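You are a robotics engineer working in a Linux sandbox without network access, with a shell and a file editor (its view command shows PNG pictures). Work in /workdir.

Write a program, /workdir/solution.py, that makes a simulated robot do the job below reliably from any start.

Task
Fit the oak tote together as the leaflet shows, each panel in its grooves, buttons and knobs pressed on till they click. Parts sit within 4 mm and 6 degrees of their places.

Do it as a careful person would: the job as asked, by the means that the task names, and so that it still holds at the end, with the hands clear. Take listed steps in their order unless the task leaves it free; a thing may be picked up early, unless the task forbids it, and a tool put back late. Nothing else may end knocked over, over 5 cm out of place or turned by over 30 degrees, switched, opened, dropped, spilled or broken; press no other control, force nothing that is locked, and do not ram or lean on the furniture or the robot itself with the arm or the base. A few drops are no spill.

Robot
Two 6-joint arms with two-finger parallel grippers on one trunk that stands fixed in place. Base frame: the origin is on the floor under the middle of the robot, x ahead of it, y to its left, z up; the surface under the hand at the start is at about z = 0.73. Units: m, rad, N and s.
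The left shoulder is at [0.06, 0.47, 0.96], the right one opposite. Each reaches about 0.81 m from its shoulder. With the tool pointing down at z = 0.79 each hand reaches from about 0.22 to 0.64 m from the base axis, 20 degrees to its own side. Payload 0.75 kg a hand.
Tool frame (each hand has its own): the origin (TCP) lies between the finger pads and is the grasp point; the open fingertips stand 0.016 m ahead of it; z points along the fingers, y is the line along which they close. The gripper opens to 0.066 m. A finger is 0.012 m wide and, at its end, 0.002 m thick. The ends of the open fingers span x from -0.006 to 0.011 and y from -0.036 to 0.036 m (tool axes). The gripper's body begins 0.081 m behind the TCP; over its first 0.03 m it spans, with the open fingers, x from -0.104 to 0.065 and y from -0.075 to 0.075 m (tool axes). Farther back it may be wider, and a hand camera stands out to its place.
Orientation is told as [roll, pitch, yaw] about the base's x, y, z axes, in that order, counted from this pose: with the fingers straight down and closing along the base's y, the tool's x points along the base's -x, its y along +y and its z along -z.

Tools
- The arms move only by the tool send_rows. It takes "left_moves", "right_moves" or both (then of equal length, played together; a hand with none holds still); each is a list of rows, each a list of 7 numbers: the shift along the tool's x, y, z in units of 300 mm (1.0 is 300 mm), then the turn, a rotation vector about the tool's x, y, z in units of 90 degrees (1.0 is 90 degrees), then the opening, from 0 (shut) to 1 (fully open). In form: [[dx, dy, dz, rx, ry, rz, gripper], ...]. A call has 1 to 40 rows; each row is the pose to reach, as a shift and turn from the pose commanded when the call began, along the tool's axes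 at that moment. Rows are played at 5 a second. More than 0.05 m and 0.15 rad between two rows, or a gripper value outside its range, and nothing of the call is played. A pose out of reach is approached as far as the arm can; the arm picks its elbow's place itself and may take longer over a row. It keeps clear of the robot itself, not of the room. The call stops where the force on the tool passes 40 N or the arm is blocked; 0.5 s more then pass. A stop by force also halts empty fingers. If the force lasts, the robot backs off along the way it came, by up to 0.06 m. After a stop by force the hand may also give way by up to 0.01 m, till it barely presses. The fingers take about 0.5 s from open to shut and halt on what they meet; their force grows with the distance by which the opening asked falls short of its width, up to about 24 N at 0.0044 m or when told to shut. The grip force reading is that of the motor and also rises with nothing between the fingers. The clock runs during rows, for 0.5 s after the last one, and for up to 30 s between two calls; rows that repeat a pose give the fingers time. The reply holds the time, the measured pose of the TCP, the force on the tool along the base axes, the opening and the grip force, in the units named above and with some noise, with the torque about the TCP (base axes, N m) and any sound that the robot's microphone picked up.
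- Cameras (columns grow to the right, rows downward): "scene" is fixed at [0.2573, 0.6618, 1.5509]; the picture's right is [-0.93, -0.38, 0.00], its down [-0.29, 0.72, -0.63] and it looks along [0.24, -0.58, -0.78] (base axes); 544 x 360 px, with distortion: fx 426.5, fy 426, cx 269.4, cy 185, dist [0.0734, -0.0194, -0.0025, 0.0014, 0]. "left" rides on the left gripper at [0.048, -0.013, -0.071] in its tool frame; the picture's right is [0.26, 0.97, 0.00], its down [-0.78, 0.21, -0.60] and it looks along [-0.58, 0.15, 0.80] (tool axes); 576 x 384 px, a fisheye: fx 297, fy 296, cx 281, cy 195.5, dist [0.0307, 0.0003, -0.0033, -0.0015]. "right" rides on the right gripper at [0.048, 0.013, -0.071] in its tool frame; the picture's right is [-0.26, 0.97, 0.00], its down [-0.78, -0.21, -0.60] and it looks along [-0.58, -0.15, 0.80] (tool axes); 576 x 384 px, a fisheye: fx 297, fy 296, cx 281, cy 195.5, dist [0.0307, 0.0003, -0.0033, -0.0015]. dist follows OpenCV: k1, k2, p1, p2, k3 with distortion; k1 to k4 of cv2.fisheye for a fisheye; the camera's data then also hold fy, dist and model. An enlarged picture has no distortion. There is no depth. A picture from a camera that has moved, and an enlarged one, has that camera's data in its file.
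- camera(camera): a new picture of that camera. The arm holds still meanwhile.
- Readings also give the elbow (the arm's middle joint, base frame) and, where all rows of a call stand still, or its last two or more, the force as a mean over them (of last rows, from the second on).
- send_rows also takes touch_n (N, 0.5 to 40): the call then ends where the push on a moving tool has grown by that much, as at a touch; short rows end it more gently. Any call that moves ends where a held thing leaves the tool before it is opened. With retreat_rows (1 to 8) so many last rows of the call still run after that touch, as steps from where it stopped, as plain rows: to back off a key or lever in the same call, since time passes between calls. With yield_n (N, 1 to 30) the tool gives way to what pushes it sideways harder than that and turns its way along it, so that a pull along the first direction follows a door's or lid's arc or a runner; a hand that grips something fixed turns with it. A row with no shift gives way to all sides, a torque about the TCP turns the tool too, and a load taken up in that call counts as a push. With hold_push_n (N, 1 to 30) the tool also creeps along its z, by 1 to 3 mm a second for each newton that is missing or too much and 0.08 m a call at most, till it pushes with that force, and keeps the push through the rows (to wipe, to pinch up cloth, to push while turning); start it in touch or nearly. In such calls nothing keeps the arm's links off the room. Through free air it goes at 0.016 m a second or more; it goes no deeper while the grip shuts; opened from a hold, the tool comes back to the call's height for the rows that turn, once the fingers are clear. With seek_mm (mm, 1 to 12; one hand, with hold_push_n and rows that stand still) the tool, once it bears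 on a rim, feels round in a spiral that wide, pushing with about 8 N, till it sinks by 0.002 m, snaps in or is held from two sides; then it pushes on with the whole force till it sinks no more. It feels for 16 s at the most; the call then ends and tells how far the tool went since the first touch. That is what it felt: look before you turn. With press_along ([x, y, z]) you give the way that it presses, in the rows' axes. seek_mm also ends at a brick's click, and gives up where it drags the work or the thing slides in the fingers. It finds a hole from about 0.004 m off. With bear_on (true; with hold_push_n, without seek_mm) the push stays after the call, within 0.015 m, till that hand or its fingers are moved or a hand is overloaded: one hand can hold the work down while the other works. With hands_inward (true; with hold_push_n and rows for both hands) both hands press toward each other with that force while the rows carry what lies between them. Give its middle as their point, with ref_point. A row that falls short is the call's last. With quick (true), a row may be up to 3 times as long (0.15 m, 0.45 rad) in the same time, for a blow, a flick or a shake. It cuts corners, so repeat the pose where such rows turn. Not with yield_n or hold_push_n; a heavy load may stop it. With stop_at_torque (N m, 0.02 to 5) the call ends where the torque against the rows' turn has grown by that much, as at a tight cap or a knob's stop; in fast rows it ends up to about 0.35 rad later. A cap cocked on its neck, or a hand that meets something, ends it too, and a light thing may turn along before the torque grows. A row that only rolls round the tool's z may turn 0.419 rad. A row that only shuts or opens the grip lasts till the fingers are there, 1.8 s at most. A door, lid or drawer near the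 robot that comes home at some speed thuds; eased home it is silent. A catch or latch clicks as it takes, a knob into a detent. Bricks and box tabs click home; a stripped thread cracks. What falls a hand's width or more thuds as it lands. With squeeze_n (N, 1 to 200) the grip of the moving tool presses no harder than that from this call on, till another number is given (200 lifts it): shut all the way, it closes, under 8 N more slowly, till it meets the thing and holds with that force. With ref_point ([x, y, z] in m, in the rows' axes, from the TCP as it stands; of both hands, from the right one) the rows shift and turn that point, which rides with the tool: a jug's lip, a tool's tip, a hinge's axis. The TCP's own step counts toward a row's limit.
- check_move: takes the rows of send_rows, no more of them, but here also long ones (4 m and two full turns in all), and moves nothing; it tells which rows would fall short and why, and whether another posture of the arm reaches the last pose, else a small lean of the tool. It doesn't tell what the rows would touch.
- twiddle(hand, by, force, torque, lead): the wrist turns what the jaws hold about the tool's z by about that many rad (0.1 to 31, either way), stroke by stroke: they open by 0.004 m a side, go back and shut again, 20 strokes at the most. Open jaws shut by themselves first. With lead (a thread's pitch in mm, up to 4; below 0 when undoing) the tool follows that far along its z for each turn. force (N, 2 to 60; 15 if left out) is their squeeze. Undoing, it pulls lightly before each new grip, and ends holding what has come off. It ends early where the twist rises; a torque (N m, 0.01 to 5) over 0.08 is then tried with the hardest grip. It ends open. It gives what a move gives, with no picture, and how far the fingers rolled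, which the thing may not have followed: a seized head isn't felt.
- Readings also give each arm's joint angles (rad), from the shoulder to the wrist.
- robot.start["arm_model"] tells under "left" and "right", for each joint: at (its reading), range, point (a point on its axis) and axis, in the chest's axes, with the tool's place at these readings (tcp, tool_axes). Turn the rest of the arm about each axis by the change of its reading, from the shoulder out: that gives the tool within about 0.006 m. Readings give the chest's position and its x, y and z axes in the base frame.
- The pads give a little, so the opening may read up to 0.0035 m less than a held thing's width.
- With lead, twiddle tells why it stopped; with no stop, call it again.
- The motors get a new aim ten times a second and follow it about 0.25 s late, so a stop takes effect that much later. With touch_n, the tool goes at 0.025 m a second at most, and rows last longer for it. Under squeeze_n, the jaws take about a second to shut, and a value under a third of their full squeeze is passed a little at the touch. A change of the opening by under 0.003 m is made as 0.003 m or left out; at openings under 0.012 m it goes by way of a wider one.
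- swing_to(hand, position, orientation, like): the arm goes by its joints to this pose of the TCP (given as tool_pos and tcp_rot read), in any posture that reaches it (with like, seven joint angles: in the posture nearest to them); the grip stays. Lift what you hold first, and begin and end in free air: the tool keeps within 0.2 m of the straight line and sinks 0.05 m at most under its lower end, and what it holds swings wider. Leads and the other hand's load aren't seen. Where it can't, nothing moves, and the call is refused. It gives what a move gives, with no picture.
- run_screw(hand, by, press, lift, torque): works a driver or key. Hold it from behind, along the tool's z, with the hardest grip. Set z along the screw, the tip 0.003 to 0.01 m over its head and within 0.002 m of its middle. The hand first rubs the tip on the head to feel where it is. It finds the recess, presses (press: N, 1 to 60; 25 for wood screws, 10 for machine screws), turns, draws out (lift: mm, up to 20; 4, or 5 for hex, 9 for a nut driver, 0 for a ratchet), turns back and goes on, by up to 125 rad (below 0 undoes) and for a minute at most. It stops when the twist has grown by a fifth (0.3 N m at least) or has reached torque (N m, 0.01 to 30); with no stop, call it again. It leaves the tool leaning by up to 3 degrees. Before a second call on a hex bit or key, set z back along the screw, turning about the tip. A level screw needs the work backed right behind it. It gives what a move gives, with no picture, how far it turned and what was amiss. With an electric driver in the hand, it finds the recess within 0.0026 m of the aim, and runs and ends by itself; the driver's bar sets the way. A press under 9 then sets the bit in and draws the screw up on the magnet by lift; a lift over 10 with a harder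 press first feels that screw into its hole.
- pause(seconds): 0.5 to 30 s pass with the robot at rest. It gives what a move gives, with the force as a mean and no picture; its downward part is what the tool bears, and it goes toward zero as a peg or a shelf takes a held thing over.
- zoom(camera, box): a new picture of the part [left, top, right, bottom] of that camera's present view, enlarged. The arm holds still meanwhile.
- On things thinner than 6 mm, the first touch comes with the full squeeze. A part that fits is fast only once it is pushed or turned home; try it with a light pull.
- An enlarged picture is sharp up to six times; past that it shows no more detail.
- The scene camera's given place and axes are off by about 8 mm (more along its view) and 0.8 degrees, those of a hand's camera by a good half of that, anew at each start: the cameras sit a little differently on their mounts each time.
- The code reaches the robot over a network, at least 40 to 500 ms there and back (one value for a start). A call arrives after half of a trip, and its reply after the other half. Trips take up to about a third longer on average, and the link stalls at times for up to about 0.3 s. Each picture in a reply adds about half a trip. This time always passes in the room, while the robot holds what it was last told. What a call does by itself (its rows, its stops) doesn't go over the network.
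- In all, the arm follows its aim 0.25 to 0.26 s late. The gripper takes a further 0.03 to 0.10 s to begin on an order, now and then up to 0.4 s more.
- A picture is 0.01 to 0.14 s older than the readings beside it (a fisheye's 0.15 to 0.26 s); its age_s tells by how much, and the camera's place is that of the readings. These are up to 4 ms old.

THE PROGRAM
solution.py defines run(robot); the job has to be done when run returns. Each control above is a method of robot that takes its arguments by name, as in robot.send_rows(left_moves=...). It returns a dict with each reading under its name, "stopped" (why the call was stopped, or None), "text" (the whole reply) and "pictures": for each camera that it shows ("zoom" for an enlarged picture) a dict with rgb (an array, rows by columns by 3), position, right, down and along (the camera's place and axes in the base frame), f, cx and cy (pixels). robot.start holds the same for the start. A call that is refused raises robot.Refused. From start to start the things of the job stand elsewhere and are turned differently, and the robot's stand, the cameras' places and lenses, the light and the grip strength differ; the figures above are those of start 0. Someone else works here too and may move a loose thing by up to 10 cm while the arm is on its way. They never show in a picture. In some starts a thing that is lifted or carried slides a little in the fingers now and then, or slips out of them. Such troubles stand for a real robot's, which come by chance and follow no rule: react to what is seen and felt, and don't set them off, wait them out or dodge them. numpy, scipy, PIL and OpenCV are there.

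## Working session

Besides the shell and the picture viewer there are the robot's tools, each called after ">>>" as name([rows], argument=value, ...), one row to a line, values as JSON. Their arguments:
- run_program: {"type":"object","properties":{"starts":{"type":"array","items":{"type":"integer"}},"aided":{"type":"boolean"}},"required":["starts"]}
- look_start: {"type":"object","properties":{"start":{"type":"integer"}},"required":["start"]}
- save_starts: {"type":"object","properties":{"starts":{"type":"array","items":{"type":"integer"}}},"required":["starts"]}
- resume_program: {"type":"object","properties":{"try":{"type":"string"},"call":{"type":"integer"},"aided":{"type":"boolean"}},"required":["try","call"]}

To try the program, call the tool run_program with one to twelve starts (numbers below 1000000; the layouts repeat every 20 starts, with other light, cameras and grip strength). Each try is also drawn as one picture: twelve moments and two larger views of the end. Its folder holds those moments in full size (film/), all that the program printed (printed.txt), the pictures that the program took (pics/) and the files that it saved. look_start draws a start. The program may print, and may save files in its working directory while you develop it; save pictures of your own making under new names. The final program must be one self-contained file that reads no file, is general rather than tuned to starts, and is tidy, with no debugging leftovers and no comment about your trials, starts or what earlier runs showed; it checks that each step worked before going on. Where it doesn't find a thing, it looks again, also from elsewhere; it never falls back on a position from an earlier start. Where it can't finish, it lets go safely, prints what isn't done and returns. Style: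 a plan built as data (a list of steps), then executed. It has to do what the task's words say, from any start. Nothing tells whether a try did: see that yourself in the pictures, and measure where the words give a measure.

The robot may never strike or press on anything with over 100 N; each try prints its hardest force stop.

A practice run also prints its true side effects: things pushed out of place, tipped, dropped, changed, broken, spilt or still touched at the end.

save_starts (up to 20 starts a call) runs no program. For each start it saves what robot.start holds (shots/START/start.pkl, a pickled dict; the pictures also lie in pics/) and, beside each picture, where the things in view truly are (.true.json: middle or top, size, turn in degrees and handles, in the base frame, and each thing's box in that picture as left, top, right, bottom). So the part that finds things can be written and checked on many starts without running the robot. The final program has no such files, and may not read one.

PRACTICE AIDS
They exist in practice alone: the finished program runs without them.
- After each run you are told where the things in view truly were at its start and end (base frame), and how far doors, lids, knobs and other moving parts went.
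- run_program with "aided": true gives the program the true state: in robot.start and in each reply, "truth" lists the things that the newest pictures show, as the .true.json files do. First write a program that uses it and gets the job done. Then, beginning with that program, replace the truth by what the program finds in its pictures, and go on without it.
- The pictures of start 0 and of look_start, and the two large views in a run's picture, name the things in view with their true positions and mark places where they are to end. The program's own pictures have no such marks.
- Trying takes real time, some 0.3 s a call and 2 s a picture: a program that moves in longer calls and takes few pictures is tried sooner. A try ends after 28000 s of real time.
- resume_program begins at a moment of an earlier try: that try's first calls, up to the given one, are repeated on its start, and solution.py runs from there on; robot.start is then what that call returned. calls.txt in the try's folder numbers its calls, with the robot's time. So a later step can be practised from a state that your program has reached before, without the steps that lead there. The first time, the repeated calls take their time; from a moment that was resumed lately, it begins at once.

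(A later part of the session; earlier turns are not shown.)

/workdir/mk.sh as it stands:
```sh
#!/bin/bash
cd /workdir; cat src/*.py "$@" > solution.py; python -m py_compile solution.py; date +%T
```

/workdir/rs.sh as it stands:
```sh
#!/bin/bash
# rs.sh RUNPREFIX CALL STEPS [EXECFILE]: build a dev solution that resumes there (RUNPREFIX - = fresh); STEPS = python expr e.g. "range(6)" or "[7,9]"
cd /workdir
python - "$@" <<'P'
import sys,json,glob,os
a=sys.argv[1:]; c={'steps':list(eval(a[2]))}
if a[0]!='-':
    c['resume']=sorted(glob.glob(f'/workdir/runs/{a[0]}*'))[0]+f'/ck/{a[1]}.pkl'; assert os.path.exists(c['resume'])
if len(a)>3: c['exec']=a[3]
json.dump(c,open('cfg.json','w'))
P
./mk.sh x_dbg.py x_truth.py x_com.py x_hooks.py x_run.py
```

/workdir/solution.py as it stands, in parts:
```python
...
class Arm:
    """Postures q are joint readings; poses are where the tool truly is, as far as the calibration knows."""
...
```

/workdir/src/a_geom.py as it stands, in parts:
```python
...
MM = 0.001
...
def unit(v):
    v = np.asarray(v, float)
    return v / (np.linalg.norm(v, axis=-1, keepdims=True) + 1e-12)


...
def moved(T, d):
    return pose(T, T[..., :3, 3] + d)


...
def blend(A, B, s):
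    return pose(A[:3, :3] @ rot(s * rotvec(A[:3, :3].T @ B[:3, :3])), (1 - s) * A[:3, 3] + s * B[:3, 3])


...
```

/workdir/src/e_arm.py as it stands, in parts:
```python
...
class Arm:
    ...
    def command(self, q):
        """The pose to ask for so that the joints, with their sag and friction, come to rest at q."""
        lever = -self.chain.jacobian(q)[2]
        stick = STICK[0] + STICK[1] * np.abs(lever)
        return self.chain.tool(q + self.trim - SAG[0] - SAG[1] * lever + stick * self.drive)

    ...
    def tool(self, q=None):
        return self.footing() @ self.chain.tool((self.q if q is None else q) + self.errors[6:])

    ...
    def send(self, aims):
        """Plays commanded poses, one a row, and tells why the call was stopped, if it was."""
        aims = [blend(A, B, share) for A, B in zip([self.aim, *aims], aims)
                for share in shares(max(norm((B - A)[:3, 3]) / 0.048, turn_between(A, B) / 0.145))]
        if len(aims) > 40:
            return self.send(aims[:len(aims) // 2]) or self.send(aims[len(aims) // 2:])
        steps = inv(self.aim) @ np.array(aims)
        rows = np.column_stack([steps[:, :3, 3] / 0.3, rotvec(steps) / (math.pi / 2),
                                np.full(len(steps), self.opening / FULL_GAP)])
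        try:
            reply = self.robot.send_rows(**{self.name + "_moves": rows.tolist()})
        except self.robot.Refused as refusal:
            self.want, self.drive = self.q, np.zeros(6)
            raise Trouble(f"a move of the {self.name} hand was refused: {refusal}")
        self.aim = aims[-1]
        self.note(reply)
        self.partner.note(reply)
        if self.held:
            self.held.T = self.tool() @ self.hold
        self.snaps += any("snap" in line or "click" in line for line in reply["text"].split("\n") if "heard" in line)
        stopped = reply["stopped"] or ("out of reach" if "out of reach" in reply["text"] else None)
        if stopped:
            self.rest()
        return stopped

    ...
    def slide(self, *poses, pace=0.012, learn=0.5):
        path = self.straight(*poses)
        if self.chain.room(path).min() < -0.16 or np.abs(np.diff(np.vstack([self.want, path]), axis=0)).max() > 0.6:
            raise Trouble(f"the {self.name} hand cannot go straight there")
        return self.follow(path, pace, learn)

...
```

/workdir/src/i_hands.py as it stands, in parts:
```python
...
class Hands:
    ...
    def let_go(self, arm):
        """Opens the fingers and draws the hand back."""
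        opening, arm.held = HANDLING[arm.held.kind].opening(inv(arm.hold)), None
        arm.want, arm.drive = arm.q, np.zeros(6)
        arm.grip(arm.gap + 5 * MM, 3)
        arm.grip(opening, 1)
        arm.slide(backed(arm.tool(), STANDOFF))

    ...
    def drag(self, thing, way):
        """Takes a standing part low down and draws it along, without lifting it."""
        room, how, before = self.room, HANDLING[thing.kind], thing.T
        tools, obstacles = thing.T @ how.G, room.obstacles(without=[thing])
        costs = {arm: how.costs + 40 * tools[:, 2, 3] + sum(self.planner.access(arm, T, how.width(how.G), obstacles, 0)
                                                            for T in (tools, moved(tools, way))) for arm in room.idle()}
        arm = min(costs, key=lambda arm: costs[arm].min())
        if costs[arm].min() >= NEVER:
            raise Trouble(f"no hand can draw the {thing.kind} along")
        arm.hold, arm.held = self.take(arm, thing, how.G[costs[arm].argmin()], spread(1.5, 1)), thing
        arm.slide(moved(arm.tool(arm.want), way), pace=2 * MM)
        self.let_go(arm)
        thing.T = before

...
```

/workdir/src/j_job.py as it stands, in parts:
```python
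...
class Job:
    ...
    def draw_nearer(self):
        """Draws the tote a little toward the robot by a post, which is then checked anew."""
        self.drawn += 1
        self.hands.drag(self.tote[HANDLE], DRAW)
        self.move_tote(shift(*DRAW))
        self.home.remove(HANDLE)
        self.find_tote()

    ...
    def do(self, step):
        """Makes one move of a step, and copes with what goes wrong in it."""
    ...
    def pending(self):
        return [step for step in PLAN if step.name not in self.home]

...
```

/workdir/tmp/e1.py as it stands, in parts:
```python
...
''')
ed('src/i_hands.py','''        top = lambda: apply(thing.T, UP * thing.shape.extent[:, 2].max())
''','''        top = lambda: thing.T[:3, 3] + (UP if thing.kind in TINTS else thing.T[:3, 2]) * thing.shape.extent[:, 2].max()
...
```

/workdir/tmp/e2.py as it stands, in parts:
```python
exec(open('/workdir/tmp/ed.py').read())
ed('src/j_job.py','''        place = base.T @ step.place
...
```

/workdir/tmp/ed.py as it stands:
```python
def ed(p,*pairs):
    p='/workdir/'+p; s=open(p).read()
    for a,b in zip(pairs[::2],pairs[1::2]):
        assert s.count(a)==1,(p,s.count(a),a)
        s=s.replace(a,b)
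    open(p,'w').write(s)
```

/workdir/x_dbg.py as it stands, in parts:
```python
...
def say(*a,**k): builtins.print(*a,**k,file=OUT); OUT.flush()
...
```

```bash
cd /workdir; python - <<'EOF'
exec(open('/workdir/tmp/ed.py').read())
ed('src/i_hands.py','''        arm.slide(moved(arm.tool(arm.want), way), pace=2 * MM)
        self.let_go(arm)
''','''        T = moved(arm.tool(), way)
        for _ in range(4):
            if (T - arm.tool())[:3, 3] @ unit(way) > 2 * MM:
                arm.slide(T, pace=2 * MM, learn=0.6)
        arm.trim = np.zeros(6)
        arm.ease_off()
        self.let_go(arm)
''')
ed('src/e_arm.py','''                break
        self.want, self.drive = self.q, np.zeros(6)
        self.send([blend(self.aim, self.command(self.q), share) for share in (0.5, 1, 1)])
''','''                break
        self.ease_off()

    def ease_off(self):
        """Stops pushing, and stays where it has got to."""
        self.want, self.drive = self.q, np.zeros(6)
        self.send([blend(self.aim, self.command(self.q), share) for share in (0.5, 1, 1)])
''')
EOF
cat > x_e4.py <<'EOF'
job.draw_nearer()
say('tote', job.tote['base'].T[:3,3]*1000)
while len(job.home)<7: job.do(job.pending()[0])
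job.draw_nearer()
say('tote', job.tote['base'].T[:3,3]*1000)
while len(job.home)<8: job.do(job.pending()[0])
say('DONE')
EOF
./rs.sh 043_start144 340 "range(19)" x_e4.py
```

```text
12:57:58
```

>>> resume_program(try="043_start144", call=340)

```text
start 144: the program ran to its end; ended at 1179 s after 168 calls; force stops 0; side effects: none; picture: runs/045_start144/film.png
truly, at the start (base frame, m): corner post middle [0.317, 0.307, 0.778], turned 13.0 degrees; corner post middle [0.501, 0.375, 0.778], turned -146.0 degrees; corner post middle [0.361, 0.107, 0.787], turned -21.0 degrees; corner post middle [0.32, 0.185, 0.778], turned -156.0 degrees; tall post middle [0.57, 0.175, 0.835], turned -90.0 degrees; tall post middle [0.57, 0.241, 0.835], turned -90.0 degrees; ply panel middle [0.385, -0.28, 0.778], turned -90.0 degrees; ply panel middle [0.431, -0.28, 0.778], turned -90.0 degrees; ply panel middle [0.477, -0.28, 0.778], turned -90.0 degrees; ply panel middle [0.523, -0.28, 0.778], turned -90.0 degrees; ply panel middle [0.569, -0.28, 0.778], turned -90.0 degrees; ply panel middle [0.615, -0.28, 0.778], turned -90.0 degrees; carrying bar middle [0.363, -0.087, 0.749], turned -72.0 degrees; red button middle [0.638, 0.379, 0.739], turned 179.0 degrees; red button middle [0.64, 0.148, 0.748], turned 150.0 degrees; red button middle [0.664, 0.228, 0.748], turned -21.0 degrees
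truly, at the end (base frame, m): corner post middle [0.453, -0.164, 0.791], turned 1.0 degrees; corner post middle [0.566, 0.07, 0.791], turned -179.0 degrees; corner post middle [0.569, -0.163, 0.791], turned 91.0 degrees; corner post middle [0.45, 0.068, 0.791], turned -89.0 degrees; tall post middle [0.567, -0.047, 0.835], turned 90.0 degrees; tall post middle [0.451, -0.048, 0.835], turned -89.0 degrees; ply panel middle [0.566, 0.012, 0.794], turned 90.0 degrees; ply panel middle [0.568, -0.105, 0.794], turned -88.0 degrees; ply panel middle [0.477, -0.28, 0.778], turned -90.0 degrees; ply panel middle [0.523, -0.28, 0.778], turned -90.0 degrees; ply panel middle [0.569, -0.28, 0.778], turned -90.0 degrees; ply panel middle [0.615, -0.28, 0.778], turned -90.0 degrees; carrying bar middle [0.363, -0.087, 0.749], turned -72.0 degrees; red button middle [0.638, 0.379, 0.739], turned 179.0 degrees; red button middle [0.64, 0.148, 0.748], turned 150.0 degrees; red button middle [0.664, 0.228, 0.748], turned -21.0 degrees
```

```bash
cd /workdir; grep -vE "CHECKPOINT|look v|edged|plunged|hold v|seated" runs/045_start144/out.txt | cut -c1-150 | grep -E -A6 "DRAG|PRINT" | head -30
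```

```text
[340 t0 cpu1 m96] DRAG
  see v1 [-0.2 -0.6  0.7 -0.1 -0.4 -0.2] 0.65/26
  shut [ 0.3 -0.2  0.8  0.1 -0.3  0.1] F[-6.1, -8.9, 2.3] gap 46.3
  let go at [456.4 -49.6 760.7] [-0.4 -0.3] F[0.8, -0.8, -2.5] gap 25.2
[366 t875 cpu3 m151] found tote [ 9.5 -5.1  0.   0.   0.   0.3]
tote [519.2 -49.9 759.1]
STEP 1 near tall post [366 t875 cpu3 m151]
--
[429 t1021 cpu24 m151] DRAG
  see v22 [ 1.4  1.   0.6 -0.1 -0.3 -0.3] 0.63/25
  shut [-0.1 -0.5  0.7 -0.3  0.  -0. ] F[-4.9, -7.3, 4.0] gap 44.6
  let go at [446.5 -54.1 760.2] [-0.4 -0.4] F[3.1, 3.1, -0.8] gap 25.2
[453 t1072 cpu26 m152] found tote [11.3 -3.8  0.   0.   0.   0.3]
tote [509.2 -53.8 759.1]
STEP 1 near tall post [453 t1072 cpu26 m152]
```

```bash
cd /workdir; ./mk.sh; cp solution.py bak/solution_plain_046.py; cp -r src bak/src_c12b
rm -rf runs/03[6-9]_*/pics runs/03[6-9]_*/looks runs/040_*/pics; df -h /workdir | tail -1; grep -n "def gap" -A22 src/b_kin.py | head -5 >/dev/null; python -c "import ast;ast.parse(open('solution.py').read())"; wc solution.py
```

```text
13:02:33
/dev/vda        252G   27G   55G  33% /
  2722  17986 142311 solution.py
```

>>> run_program(starts=[160,161,162,163,165,166,168,169,171,173])

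```text
start 160: the program ran to its end; ended at 3415 s after 1441 calls; force stops 0; side effects: none; picture: runs/046_start160/film.png
truly, at the start (base frame, m): corner post middle [0.591, 0.397, 0.787], turned -169.0 degrees; corner post middle [0.593, 0.229, 0.787], turned 108.0 degrees; corner post middle [0.356, 0.16, 0.787], turned -177.0 degrees; corner post middle [0.533, 0.177, 0.787], turned -68.0 degrees; tall post middle [0.52, 0.225, 0.835], turned -90.0 degrees; tall post middle [0.52, 0.291, 0.835], turned -90.0 degrees; ply panel middle [0.335, -0.23, 0.778], turned -90.0 degrees; ply panel middle [0.381, -0.23, 0.778], turned -90.0 degrees; ply panel middle [0.427, -0.23, 0.778], turned -90.0 degrees; ply panel middle [0.473, -0.23, 0.778], turned -90.0 degrees; ply panel middle [0.519, -0.23, 0.778], turned -90.0 degrees; ply panel middle [0.565, -0.23, 0.778], turned -90.0 degrees; carrying bar middle [0.307, -0.034, 0.749], turned 59.0 degrees; red button middle [0.274, 0.323, 0.746], turned -153.0 degrees; red button middle [0.631, 0.167, 0.748], turned -100.0 degrees; red button middle [0.379, 0.342, 0.748], turned -111.0 degrees
truly, at the end (base frame, m): corner post middle [0.422, 0.127, 0.791], turned -90.0 degrees; corner post middle [0.539, 0.127, 0.791], turned 179.0 degrees; corner post middle [0.539, -0.106, 0.791], turned 90.0 degrees; tall post middle [0.423, 0.01, 0.835], turned -90.0 degrees; tall post middle [0.539, 0.01, 0.835], turned -90.0 degrees; ply panel middle [0.422, 0.069, 0.794], turned -90.0 degrees; ply panel middle [0.539, -0.048, 0.794], turned -89.0 degrees; ply panel middle [0.538, 0.069, 0.794], turned -90.0 degrees; ply panel middle [0.42, -0.208, 0.762], turned -88.0 degrees; ply panel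 middle [0.423, -0.048, 0.794], turned -90.0 degrees; ply panel middle [0.481, 0.127, 0.794], turned 0.0 degrees; carrying bar middle [0.307, -0.034, 0.749], turned 59.0 degrees; red button middle [0.273, 0.323, 0.745], turned -153.0 degrees; red button middle [0.631, 0.167, 0.748], turned -100.0 degrees; red button middle [0.379, 0.342, 0.748], turned -111.0 degrees; red button middle [0.652, 0.258, 0.744], turned 69.0 degrees
left end panel: the panel is not between the fingers
right end panel: the panel is not where it was seen
right end panel: no panel was to be seen
right end panel: no panel was to be seen
right end panel: no panel was to be seen
right end panel: no panel was to be seen
right end panel: no panel was to be seen
right end panel: no panel was to be seen
right end panel: no panel was to be seen
right end panel: no panel was to be seen
right end panel: no panel was to be seen
Stopped: Trouble('the right end panel failed too often'). Not done: right end panel, far left button, far right button, near left button, near right button, bar, far knob, near knob

start 161: the program ran to its end; ended at 2018 s after 1011 calls; force stops 0; side effects: none; picture: runs/046_start161/film.png
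truly, at the start (base frame, m): corner post middle [0.571, 0.217, 0.787], turned -99.0 degrees; corner post middle [0.44, 0.457, 0.754], turned 147.0 degrees; corner post middle [0.629, 0.241, 0.787], turned -39.0 degrees; corner post middle [0.271, 0.362, 0.778], turned -56.0 degrees; tall post middle [0.52, 0.225, 0.835], turned -90.0 degrees; tall post middle [0.52, 0.291, 0.835], turned -90.0 degrees; ply panel middle [0.335, -0.23, 0.778], turned -90.0 degrees; ply panel middle [0.381, -0.23, 0.778], turned -90.0 degrees; ply panel middle [0.427, -0.23, 0.778], turned -90.0 degrees; ply panel middle [0.473, -0.23, 0.778], turned -90.0 degrees; ply panel middle [0.519, -0.23, 0.778], turned -90.0 degrees; ply panel middle [0.565, -0.23, 0.778], turned -90.0 degrees; carrying bar middle [0.342, -0.07, 0.749], turned 112.0 degrees; red button middle [0.409, 0.186, 0.748], turned -28.0 degrees; red button middle [0.303, 0.288, 0.748], turned 88.0 degrees; red button middle [0.605, 0.359, 0.748], turned 87.0 degrees
truly, at the end (base frame, m): corner post middle [0.538, 0.126, 0.791], turned -179.0 degrees; corner post middle [0.422, 0.126, 0.791], turned -90.0 degrees; corner post middle [0.422, -0.106, 0.791], turned 0.0 degrees; tall post middle [0.422, 0.01, 0.835], turned -89.0 degrees; tall post middle [0.538, 0.01, 0.835], turned -90.0 degrees; ply panel middle [0.538, -0.049, 0.794], turned 90.0 degrees; ply panel middle [0.422, -0.049, 0.794], turned 90.0 degrees; ply panel middle [0.422, 0.068, 0.794], turned -90.0 degrees; ply panel middle [0.538, 0.067, 0.794], turned -91.0 degrees; ply panel middle [0.48, 0.126, 0.794], turned 0.0 degrees; ply panel middle [0.48, -0.107, 0.794], turned -180.0 degrees; carrying bar middle [0.479, 0.009, 0.909], turned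 180.0 degrees; red button middle [0.538, 0.126, 0.84], turned 29.0 degrees; red button middle [0.422, -0.106, 0.84], turned -152.0 degrees; red button middle [0.422, 0.126, 0.84], turned -3.0 degrees; red button middle [0.538, -0.107, 0.84], turned 151.0 degrees
The tote is fitted together.

start 162: the program ran to its end; ended at 1890 s after 907 calls; force stops 0; side effects: none; picture: runs/046_start162/film.png
truly, at the start (base frame, m): corner post middle [0.307, -0.138, 0.787], turned -28.0 degrees; corner post middle [0.296, 0.326, 0.778], turned 145.0 degrees; corner post middle [0.495, 0.357, 0.752], turned 83.0 degrees; corner post middle [0.306, -0.029, 0.787], turned -6.0 degrees; tall post middle [0.52, 0.125, 0.835], turned -90.0 degrees; tall post middle [0.52, 0.191, 0.835], turned -90.0 degrees; ply panel middle [0.335, -0.33, 0.778], turned -90.0 degrees; ply panel middle [0.381, -0.33, 0.778], turned -90.0 degrees; ply panel middle [0.427, -0.33, 0.778], turned -90.0 degrees; ply panel middle [0.473, -0.33, 0.778], turned -90.0 degrees; ply panel middle [0.519, -0.33, 0.778], turned -90.0 degrees; ply panel middle [0.565, -0.33, 0.778], turned -90.0 degrees; carrying bar middle [0.289, -0.303, 0.749], turned -92.0 degrees; red button middle [0.303, 0.134, 0.748], turned 31.0 degrees; red button middle [0.545, 0.078, 0.748], turned -7.0 degrees; red button middle [0.353, 0.307, 0.748], turned -178.0 degrees
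truly, at the end (base frame, m): corner post middle [0.538, -0.207, 0.791], turned 90.0 degrees; corner post middle [0.538, 0.026, 0.791], turned 180.0 degrees; corner post middle [0.422, -0.206, 0.791], turned 2.0 degrees; corner post middle [0.422, 0.026, 0.791], turned -90.0 degrees; tall post middle [0.422, -0.09, 0.835], turned -90.0 degrees; tall post middle [0.538, -0.09, 0.835], turned -91.0 degrees; ply panel middle [0.48, -0.206, 0.794], turned 0.0 degrees; ply panel middle [0.48, 0.026, 0.794], turned 180.0 degrees; ply panel middle [0.538, -0.149, 0.794], turned 90.0 degrees; ply panel middle [0.538, -0.033, 0.794], turned -90.0 degrees; ply panel middle [0.422, -0.032, 0.794], turned -90.0 degrees; ply panel middle [0.421, -0.149, 0.794], turned -90.0 degrees; carrying bar middle [0.479, -0.09, 0.909], turned -180.0 degrees; red button middle [0.422, -0.206, 0.84], turned 121.0 degrees; red button middle [0.538, 0.026, 0.84], turned -5.0 degrees; red button middle [0.422, 0.026, 0.84], turned 3.0 degrees
The tote is fitted together.

start 163: the program ran to its end; ended at 1752 s after 889 calls; force stops 0; side effects: none; picture: runs/046_start163/film.png
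truly, at the start (base frame, m): corner post middle [0.366, -0.27, 0.787], turned -29.0 degrees; corner post middle [0.347, -0.05, 0.752], turned -16.0 degrees; corner post middle [0.606, -0.094, 0.787], turned -8.0 degrees; corner post middle [0.545, 0.186, 0.787], turned -72.0 degrees; tall post middle [0.52, 0.025, 0.835], turned -90.0 degrees; tall post middle [0.52, 0.091, 0.835], turned -90.0 degrees; ply panel middle [0.335, -0.43, 0.778], turned -90.0 degrees; ply panel middle [0.381, -0.43, 0.778], turned -90.0 degrees; ply panel middle [0.427, -0.43, 0.778], turned -90.0 degrees; ply panel middle [0.473, -0.43, 0.778], turned -90.0 degrees; ply panel middle [0.519, -0.43, 0.778], turned -90.0 degrees; ply panel middle [0.565, -0.43, 0.778], turned -90.0 degrees; carrying bar middle [0.255, -0.076, 0.743], turned -89.0 degrees; red button middle [0.285, 0.14, 0.748], turned -174.0 degrees; red button middle [0.605, 0.072, 0.748], turned 90.0 degrees; red button middle [0.463, 0.218, 0.745], turned 152.0 degrees
truly, at the end (base frame, m): corner post middle [0.538, -0.074, 0.791], turned -180.0 degrees; corner post middle [0.421, -0.306, 0.791], turned 0.0 degrees; corner post middle [0.537, -0.306, 0.791], turned 90.0 degrees; corner post middle [0.422, -0.074, 0.791], turned -90.0 degrees; tall post middle [0.538, -0.19, 0.835], turned -89.0 degrees; tall post middle [0.421, -0.19, 0.835], turned -90.0 degrees; ply panel middle [0.421, -0.248, 0.794], turned 90.0 degrees; ply panel middle [0.479, -0.074, 0.794], turned 180.0 degrees; ply panel middle [0.479, -0.306, 0.794], turned 0.0 degrees; ply panel middle [0.422, -0.132, 0.794], turned 90.0 degrees; ply panel middle [0.538, -0.248, 0.794], turned 90.0 degrees; ply panel middle [0.537, -0.133, 0.794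], turned 90.0 degrees; carrying bar middle [0.479, -0.19, 0.909], turned 0.0 degrees; red button middle [0.538, -0.074, 0.84], turned 168.0 degrees; red button middle [0.422, -0.074, 0.84], turned 59.0 degrees; red button middle [0.537, -0.306, 0.84], turned -116.0 degrees
The tote is fitted together.

start 165: the program ran to its end; ended at 1980 s after 955 calls; force stops 0; side effects: none; picture: runs/046_start165/film.png
truly, at the start (base frame, m): corner post middle [0.589, 0.283, 0.787], turned 93.0 degrees; corner post middle [0.565, 0.34, 0.787], turned -167.0 degrees; corner post middle [0.517, 0.345, 0.787], turned -104.0 degrees; corner post middle [0.314, 0.216, 0.778], turned 100.0 degrees; tall post middle [0.57, 0.175, 0.835], turned -90.0 degrees; tall post middle [0.57, 0.241, 0.835], turned -90.0 degrees; ply panel middle [0.385, -0.28, 0.778], turned -90.0 degrees; ply panel middle [0.431, -0.28, 0.778], turned -90.0 degrees; ply panel middle [0.477, -0.28, 0.778], turned -90.0 degrees; ply panel middle [0.523, -0.28, 0.778], turned -90.0 degrees; ply panel middle [0.569, -0.28, 0.778], turned -90.0 degrees; ply panel middle [0.615, -0.28, 0.778], turned -90.0 degrees; carrying bar middle [0.371, -0.023, 0.749], turned 39.0 degrees; red button middle [0.318, 0.313, 0.744], turned -145.0 degrees; red button middle [0.44, 0.377, 0.739], turned -118.0 degrees; red button middle [0.346, 0.379, 0.739], turned -165.0 degrees
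truly, at the end (base frame, m): corner post middle [0.588, -0.156, 0.791], turned 90.0 degrees; corner post middle [0.472, -0.156, 0.791], turned 0.0 degrees; corner post middle [0.472, 0.076, 0.791], turned -91.0 degrees; corner post middle [0.588, 0.076, 0.791], turned -180.0 degrees; tall post middle [0.588, -0.04, 0.835], turned 90.0 degrees; tall post middle [0.472, -0.04, 0.835], turned -89.0 degrees; ply panel middle [0.471, 0.018, 0.794], turned -90.0 degrees; ply panel middle [0.588, -0.099, 0.794], turned -90.0 degrees; ply panel middle [0.588, 0.018, 0.794], turned -90.0 degrees; ply panel middle [0.472, -0.099, 0.794], turned -91.0 degrees; ply panel middle [0.53, 0.076, 0.794], turned 0.0 degrees; ply panel middle [0.529, -0.157, 0.794], turned 180.0 degrees; carrying bar middle [0.529, -0.04, 0.909], turned 0.0 degrees; red button middle [0.588, 0.076, 0.84], turned -26.0 degrees; red button middle [0.472, -0.156, 0.84], turned 4.0 degrees; red button middle [0.472, 0.076, 0.84], turned -134.0 degrees
The tote is fitted together.

start 166: the program ran to its end; ended at 2003 s after 990 calls; force stops 0; side effects: none; picture: runs/046_start166/film.png
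truly, at the start (base frame, m): corner post middle [0.311, -0.111, 0.778], turned -104.0 degrees; corner post middle [0.373, 0.067, 0.787], turned -168.0 degrees; corner post middle [0.459, 0.304, 0.787], turned 41.0 degrees; corner post middle [0.584, 0.341, 0.787], turned -34.0 degrees; tall post middle [0.57, 0.175, 0.835], turned -90.0 degrees; tall post middle [0.57, 0.241, 0.835], turned -90.0 degrees; ply panel middle [0.385, -0.28, 0.778], turned -90.0 degrees; ply panel middle [0.431, -0.28, 0.778], turned -90.0 degrees; ply panel middle [0.477, -0.28, 0.778], turned -90.0 degrees; ply panel middle [0.523, -0.28, 0.778], turned -90.0 degrees; ply panel middle [0.569, -0.28, 0.778], turned -90.0 degrees; ply panel middle [0.615, -0.28, 0.778], turned -90.0 degrees; carrying bar middle [0.385, -0.04, 0.749], turned -88.0 degrees; red button middle [0.322, 0.217, 0.745], turned 171.0 degrees; red button middle [0.664, 0.317, 0.748], turned 105.0 degrees; red button middle [0.344, 0.152, 0.748], turned -141.0 degrees
truly, at the end (base frame, m): corner post middle [0.588, -0.156, 0.791], turned 91.0 degrees; corner post middle [0.587, 0.076, 0.791], turned -180.0 degrees; corner post middle [0.472, 0.076, 0.791], turned -90.0 degrees; corner post middle [0.472, -0.156, 0.791], turned 0.0 degrees; tall post middle [0.471, -0.04, 0.835], turned -90.0 degrees; tall post middle [0.587, -0.04, 0.835], turned 89.0 degrees; ply panel middle [0.587, -0.099, 0.794], turned -90.0 degrees; ply panel middle [0.587, 0.018, 0.794], turned -90.0 degrees; ply panel middle [0.471, 0.017, 0.794], turned -90.0 degrees; ply panel middle [0.471, -0.099, 0.794], turned -90.0 degrees; ply panel middle [0.529, 0.076, 0.794], turned 0.0 degrees; ply panel middle [0.529, -0.156, 0.794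], turned -180.0 degrees; carrying bar middle [0.529, -0.04, 0.909], turned -180.0 degrees; red button middle [0.587, 0.076, 0.84], turned -23.0 degrees; red button middle [0.472, 0.076, 0.84], turned 107.0 degrees; red button middle [0.588, -0.156, 0.84], turned -128.0 degrees
left end panel: the panel has slipped in the fingers
near right button: the button is not where it was seen
far knob: the right hand cannot go straight there
The tote is fitted together.

start 168: the program ran to its end; ended at 2045 s after 1015 calls; force stops 0; side effects: none; picture: runs/046_start168/film.png
truly, at the start (base frame, m): corner post middle [0.629, 0.278, 0.787], turned -24.0 degrees; corner post middle [0.31, 0.328, 0.778], turned -103.0 degrees; corner post middle [0.324, 0.024, 0.787], turned -139.0 degrees; corner post middle [0.607, -0.048, 0.787], turned 32.0 degrees; tall post middle [0.52, 0.125, 0.835], turned -90.0 degrees; tall post middle [0.52, 0.191, 0.835], turned -90.0 degrees; ply panel middle [0.335, -0.33, 0.778], turned -90.0 degrees; ply panel middle [0.381, -0.33, 0.778], turned -90.0 degrees; ply panel middle [0.427, -0.33, 0.778], turned -90.0 degrees; ply panel middle [0.473, -0.33, 0.778], turned -90.0 degrees; ply panel middle [0.519, -0.33, 0.778], turned -90.0 degrees; ply panel middle [0.565, -0.33, 0.778], turned -90.0 degrees; carrying bar middle [0.344, -0.152, 0.749], turned 70.0 degrees; red button middle [0.623, 0.202, 0.748], turned 133.0 degrees; red button middle [0.415, 0.077, 0.748], turned 177.0 degrees; red button middle [0.618, 0.056, 0.748], turned -110.0 degrees
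truly, at the end (base frame, m): corner post middle [0.423, -0.206, 0.791], turned 0.0 degrees; corner post middle [0.538, 0.027, 0.791], turned 180.0 degrees; corner post middle [0.422, 0.026, 0.791], turned -89.0 degrees; corner post middle [0.539, -0.205, 0.791], turned 90.0 degrees; tall post middle [0.423, -0.09, 0.835], turned -89.0 degrees; tall post middle [0.539, -0.089, 0.835], turned -90.0 degrees; ply panel middle [0.424, -0.149, 0.794], turned -90.0 degrees; ply panel middle [0.481, -0.206, 0.794], turned 1.0 degrees; ply panel middle [0.48, 0.027, 0.794], turned 0.0 degrees; ply panel middle [0.539, -0.031, 0.794], turned -89.0 degrees; ply panel middle [0.539, -0.148, 0.794], turned -90.0 degrees; carrying bar middle [0.48, -0.09, 0.909], turned -180.0 degrees; red button middle [0.538, 0.027, 0.84], turned 152.0 degrees; red button middle [0.423, -0.206, 0.84], turned 57.0 degrees; red button middle [0.539, -0.205, 0.84], turned -178.0 degrees; red button middle [0.422, 0.026, 0.84], turned -158.0 degrees
far left button: the button has slipped in the fingers
The tote is fitted together.

start 169: the program ran to its end; ended at 1885 s after 983 calls; force stops 0; side effects: none; picture: runs/046_start169/film.png
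truly, at the start (base frame, m): corner post middle [0.572, 0.402, 0.787], turned -74.0 degrees; corner post middle [0.637, 0.265, 0.787], turned 155.0 degrees; corner post middle [0.294, 0.423, 0.778], turned -4.0 degrees; corner post middle [0.58, 0.29, 0.787], turned -45.0 degrees; tall post middle [0.52, 0.225, 0.835], turned -90.0 degrees; tall post middle [0.52, 0.291, 0.835], turned -90.0 degrees; ply panel middle [0.335, -0.23, 0.778], turned -90.0 degrees; ply panel middle [0.381, -0.23, 0.778], turned -90.0 degrees; ply panel middle [0.427, -0.23, 0.778], turned -90.0 degrees; ply panel middle [0.473, -0.23, 0.778], turned -90.0 degrees; ply panel middle [0.519, -0.23, 0.778], turned -90.0 degrees; ply panel middle [0.565, -0.23, 0.778], turned -90.0 degrees; carrying bar middle [0.349, -0.08, 0.749], turned 80.0 degrees; red button middle [0.288, 0.336, 0.748], turned -148.0 degrees; red button middle [0.476, 0.364, 0.748], turned 139.0 degrees; red button middle [0.309, 0.12, 0.748], turned 169.0 degrees
truly, at the end (base frame, m): corner post middle [0.538, -0.106, 0.791], turned 90.0 degrees; corner post middle [0.422, -0.106, 0.791], turned -2.0 degrees; corner post middle [0.538, 0.126, 0.791], turned 179.0 degrees; corner post middle [0.422, 0.126, 0.791], turned -90.0 degrees; tall post middle [0.422, 0.01, 0.835], turned -89.0 degrees; tall post middle [0.538, 0.01, 0.835], turned -91.0 degrees; ply panel middle [0.538, -0.049, 0.794], turned -90.0 degrees; ply panel middle [0.422, 0.068, 0.794], turned -90.0 degrees; ply panel middle [0.538, 0.068, 0.794], turned -90.0 degrees; ply panel middle [0.423, -0.048, 0.794], turned -90.0 degrees; ply panel middle [0.48, -0.107, 0.794], turned 0.0 degrees; ply panel middle [0.479, 0.127, 0.794], turned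 0.0 degrees; carrying bar middle [0.48, 0.01, 0.909], turned 0.0 degrees; red button middle [0.422, -0.106, 0.84], turned -74.0 degrees; red button middle [0.538, -0.106, 0.84], turned 32.0 degrees; red button middle [0.538, 0.126, 0.84], turned -57.0 degrees
The tote is fitted together.

start 171: the program ran to its end; ended at 1888 s after 1011 calls; force stops 0; side effects: none; picture: runs/046_start171/film.png
truly, at the start (base frame, m): corner post middle [0.308, 0.007, 0.787], turned -101.0 degrees; corner post middle [0.431, 0.19, 0.787], turned -3.0 degrees; corner post middle [0.595, 0.07, 0.787], turned -124.0 degrees; corner post middle [0.38, 0.423, 0.778], turned -122.0 degrees; tall post middle [0.52, 0.225, 0.835], turned -90.0 degrees; tall post middle [0.52, 0.291, 0.835], turned -90.0 degrees; ply panel middle [0.335, -0.23, 0.778], turned -90.0 degrees; ply panel middle [0.381, -0.23, 0.778], turned -90.0 degrees; ply panel middle [0.427, -0.23, 0.778], turned -90.0 degrees; ply panel middle [0.473, -0.23, 0.778], turned -90.0 degrees; ply panel middle [0.519, -0.23, 0.778], turned -90.0 degrees; ply panel middle [0.565, -0.23, 0.778], turned -90.0 degrees; carrying bar middle [0.255, -0.174, 0.743], turned 87.0 degrees; red button middle [0.462, 0.427, 0.739], turned -177.0 degrees; red button middle [0.646, 0.331, 0.746], turned -142.0 degrees; red button middle [0.341, 0.155, 0.748], turned 84.0 degrees
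truly, at the end (base frame, m): corner post middle [0.538, 0.126, 0.791], turned -178.0 degrees; corner post middle [0.538, -0.106, 0.791], turned 90.0 degrees; corner post middle [0.422, -0.106, 0.791], turned 0.0 degrees; corner post middle [0.421, 0.126, 0.791], turned -89.0 degrees; tall post middle [0.421, 0.01, 0.835], turned -90.0 degrees; tall post middle [0.537, 0.01, 0.835], turned -90.0 degrees; ply panel middle [0.479, -0.106, 0.794], turned -1.0 degrees; ply panel middle [0.479, 0.126, 0.794], turned 0.0 degrees; ply panel middle [0.538, 0.068, 0.794], turned -90.0 degrees; ply panel middle [0.421, 0.068, 0.794], turned -90.0 degrees; carrying bar middle [0.479, 0.01, 0.909], turned 0.0 degrees; red button middle [0.538, 0.126, 0.84], turned 49.0 degrees; red button middle [0.422, -0.106, 0.84], turned -179.0 degrees; red button middle [0.538, -0.106, 0.84], turned 72.0 degrees; red button middle [0.421, 0.126, 0.84], turned 30.0 degrees; walnut knob middle [0.421, 0.01, 0.932], turned -33.0 degrees
near knob: the knob has slipped in the fingers
near knob: the knob has slipped in the fingers
The tote is fitted together.

start 173: the program ran to its end; ended at 2271 s after 1117 calls; force stops 0; side effects: none; picture: runs/046_start173/film.png
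truly, at the start (base frame, m): corner post middle [0.436, 0.357, 0.787], turned 163.0 degrees; corner post middle [0.567, 0.304, 0.787], turned 62.0 degrees; corner post middle [0.619, 0.334, 0.787], turned -8.0 degrees; corner post middle [0.62, 0.015, 0.787], turned -62.0 degrees; tall post middle [0.52, 0.225, 0.835], turned -90.0 degrees; tall post middle [0.52, 0.291, 0.835], turned -90.0 degrees; ply panel middle [0.335, -0.23, 0.778], turned -90.0 degrees; ply panel middle [0.381, -0.23, 0.778], turned -90.0 degrees; ply panel middle [0.427, -0.23, 0.778], turned -90.0 degrees; ply panel middle [0.473, -0.23, 0.778], turned -90.0 degrees; ply panel middle [0.519, -0.23, 0.778], turned -90.0 degrees; ply panel middle [0.565, -0.23, 0.778], turned -90.0 degrees; carrying bar middle [0.325, 0.117, 0.749], turned -121.0 degrees; red button middle [0.289, 0.339, 0.748], turned -121.0 degrees; red button middle [0.37, 0.426, 0.739], turned -22.0 degrees; red button middle [0.258, 0.237, 0.739], turned 1.0 degrees
truly, at the end (base frame, m): corner post middle [0.538, 0.126, 0.791], turned -179.0 degrees; corner post middle [0.422, 0.126, 0.791], turned -91.0 degrees; corner post middle [0.422, -0.106, 0.791], turned 0.0 degrees; corner post middle [0.538, -0.106, 0.791], turned 90.0 degrees; tall post middle [0.422, 0.01, 0.835], turned -88.0 degrees; tall post middle [0.538, 0.01, 0.835], turned -90.0 degrees; ply panel middle [0.422, -0.049, 0.794], turned 90.0 degrees; ply panel middle [0.479, -0.106, 0.794], turned 0.0 degrees; ply panel middle [0.479, 0.126, 0.794], turned -1.0 degrees; ply panel middle [0.422, 0.068, 0.794], turned -90.0 degrees; ply panel middle [0.538, 0.068, 0.794], turned -90.0 degrees; ply panel middle [0.537, -0.049, 0.794], turned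 -90.0 degrees; carrying bar middle [0.479, 0.01, 0.909], turned 180.0 degrees; red button middle [0.422, -0.106, 0.84], turned 91.0 degrees; red button middle [0.538, 0.126, 0.84], turned 116.0 degrees; red button middle [0.422, 0.126, 0.84], turned 46.0 degrees
far right button: the button is no longer where it was seen
The tote is fitted together.
```

```bash
cd /workdir; ls; cmp solution.py bak/solution_plain_046.py && echo same; wc -l solution.py src/*.py; ls runs | tail -15
```

```text
__pycache__
ba.py
bak
cfg.json
dev.py
e1.py
lg.sh
load.py
mk.sh
o.sh
off.py
old
pics
rs.sh
runs
shots
solution.py
src
start0
t_1.py
t_b1.py
t_b2.py
t_bore.py
t_cal.py
t_cal2.py
t_cal3.py
t_cal4.py
t_cand.py
t_crop.py
t_d1.py
t_d2.py
t_d3.py
t_d4.py
t_dry.py
t_en.py
t_est.py
t_est2.py
t_f.py
t_feas.py
t_g.py
t_gr.py
t_h.py
t_hold.py
t_hs.py
t_k1.py
t_k2.py
t_k3.py
t_kn.py
t_l.py
t_map.py
t_p1.py
t_q.py
t_q2.py
t_q3.py
t_s.py
t_sc.py
t_sc2.py
t_sc3.py
t_sc4.py
t_v.py
t_v2.py
t_why.py
tmp
vs.py
vs2.py
x_cal.py
x_com.py
x_dbg.py
x_e1.py
x_e2.py
x_e3.py
x_e4.py
x_hooks.py
x_run.py
x_truth.py
same
  2722 solution.py
   211 src/a_geom.py
   115 src/b_kin.py
   295 src/c_fit.py
   166 src/d_kit.py
   266 src/e_arm.py
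   227 src/f_room.py
    97 src/g_find.py
   105 src/g_plan_view.py
   212 src/g_search.py
   263 src/h_plan.py
   258 src/i_hands.py
   507 src/j_job.py
  5444 total
043_start157
043_start159
043_start172
044_start144
045_start144
046_start160
046_start161
046_start162
046_start163
046_start165
046_start166
046_start168
046_start169
046_start171
046_start173
```

View /workdir/runs/046_start160/film.png

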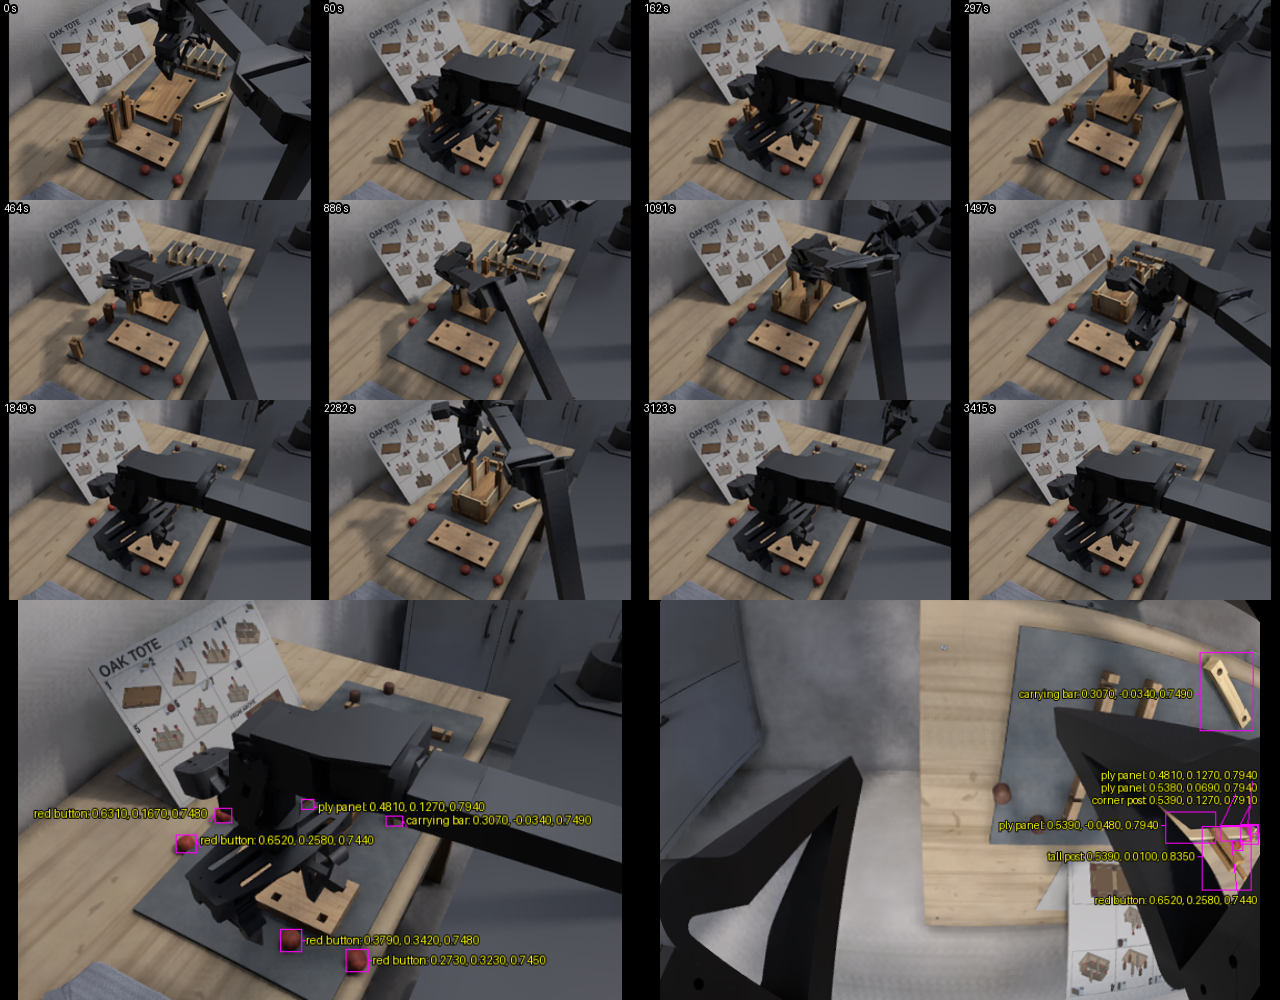

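```bash
cd /workdir; ls runs/046_start161 runs/046_start161/film; ls runs/046_start161/pics | tail -12; tail -30 runs/046_start161/printed.txt
```

```text
runs/046_start161:
calls.txt
film
film.png
pics
printed.txt
solution.py

runs/046_start161/film:
00_0s.png
01_59s.png
02_108s.png
03_209s.png
04_343s.png
05_473s.png
06_737s.png
07_963s.png
08_1189s.png
09_1469s.png
10_1720s.png
11_2018s.png
960_zoom.json
960_zoom.png
968_zoom.json
968_zoom.png
969_zoom.json
969_zoom.png
982_zoom.json
982_zoom.png
983_zoom.json
983_zoom.png
986_zoom.json
986_zoom.png
The tote is fitted together.
```

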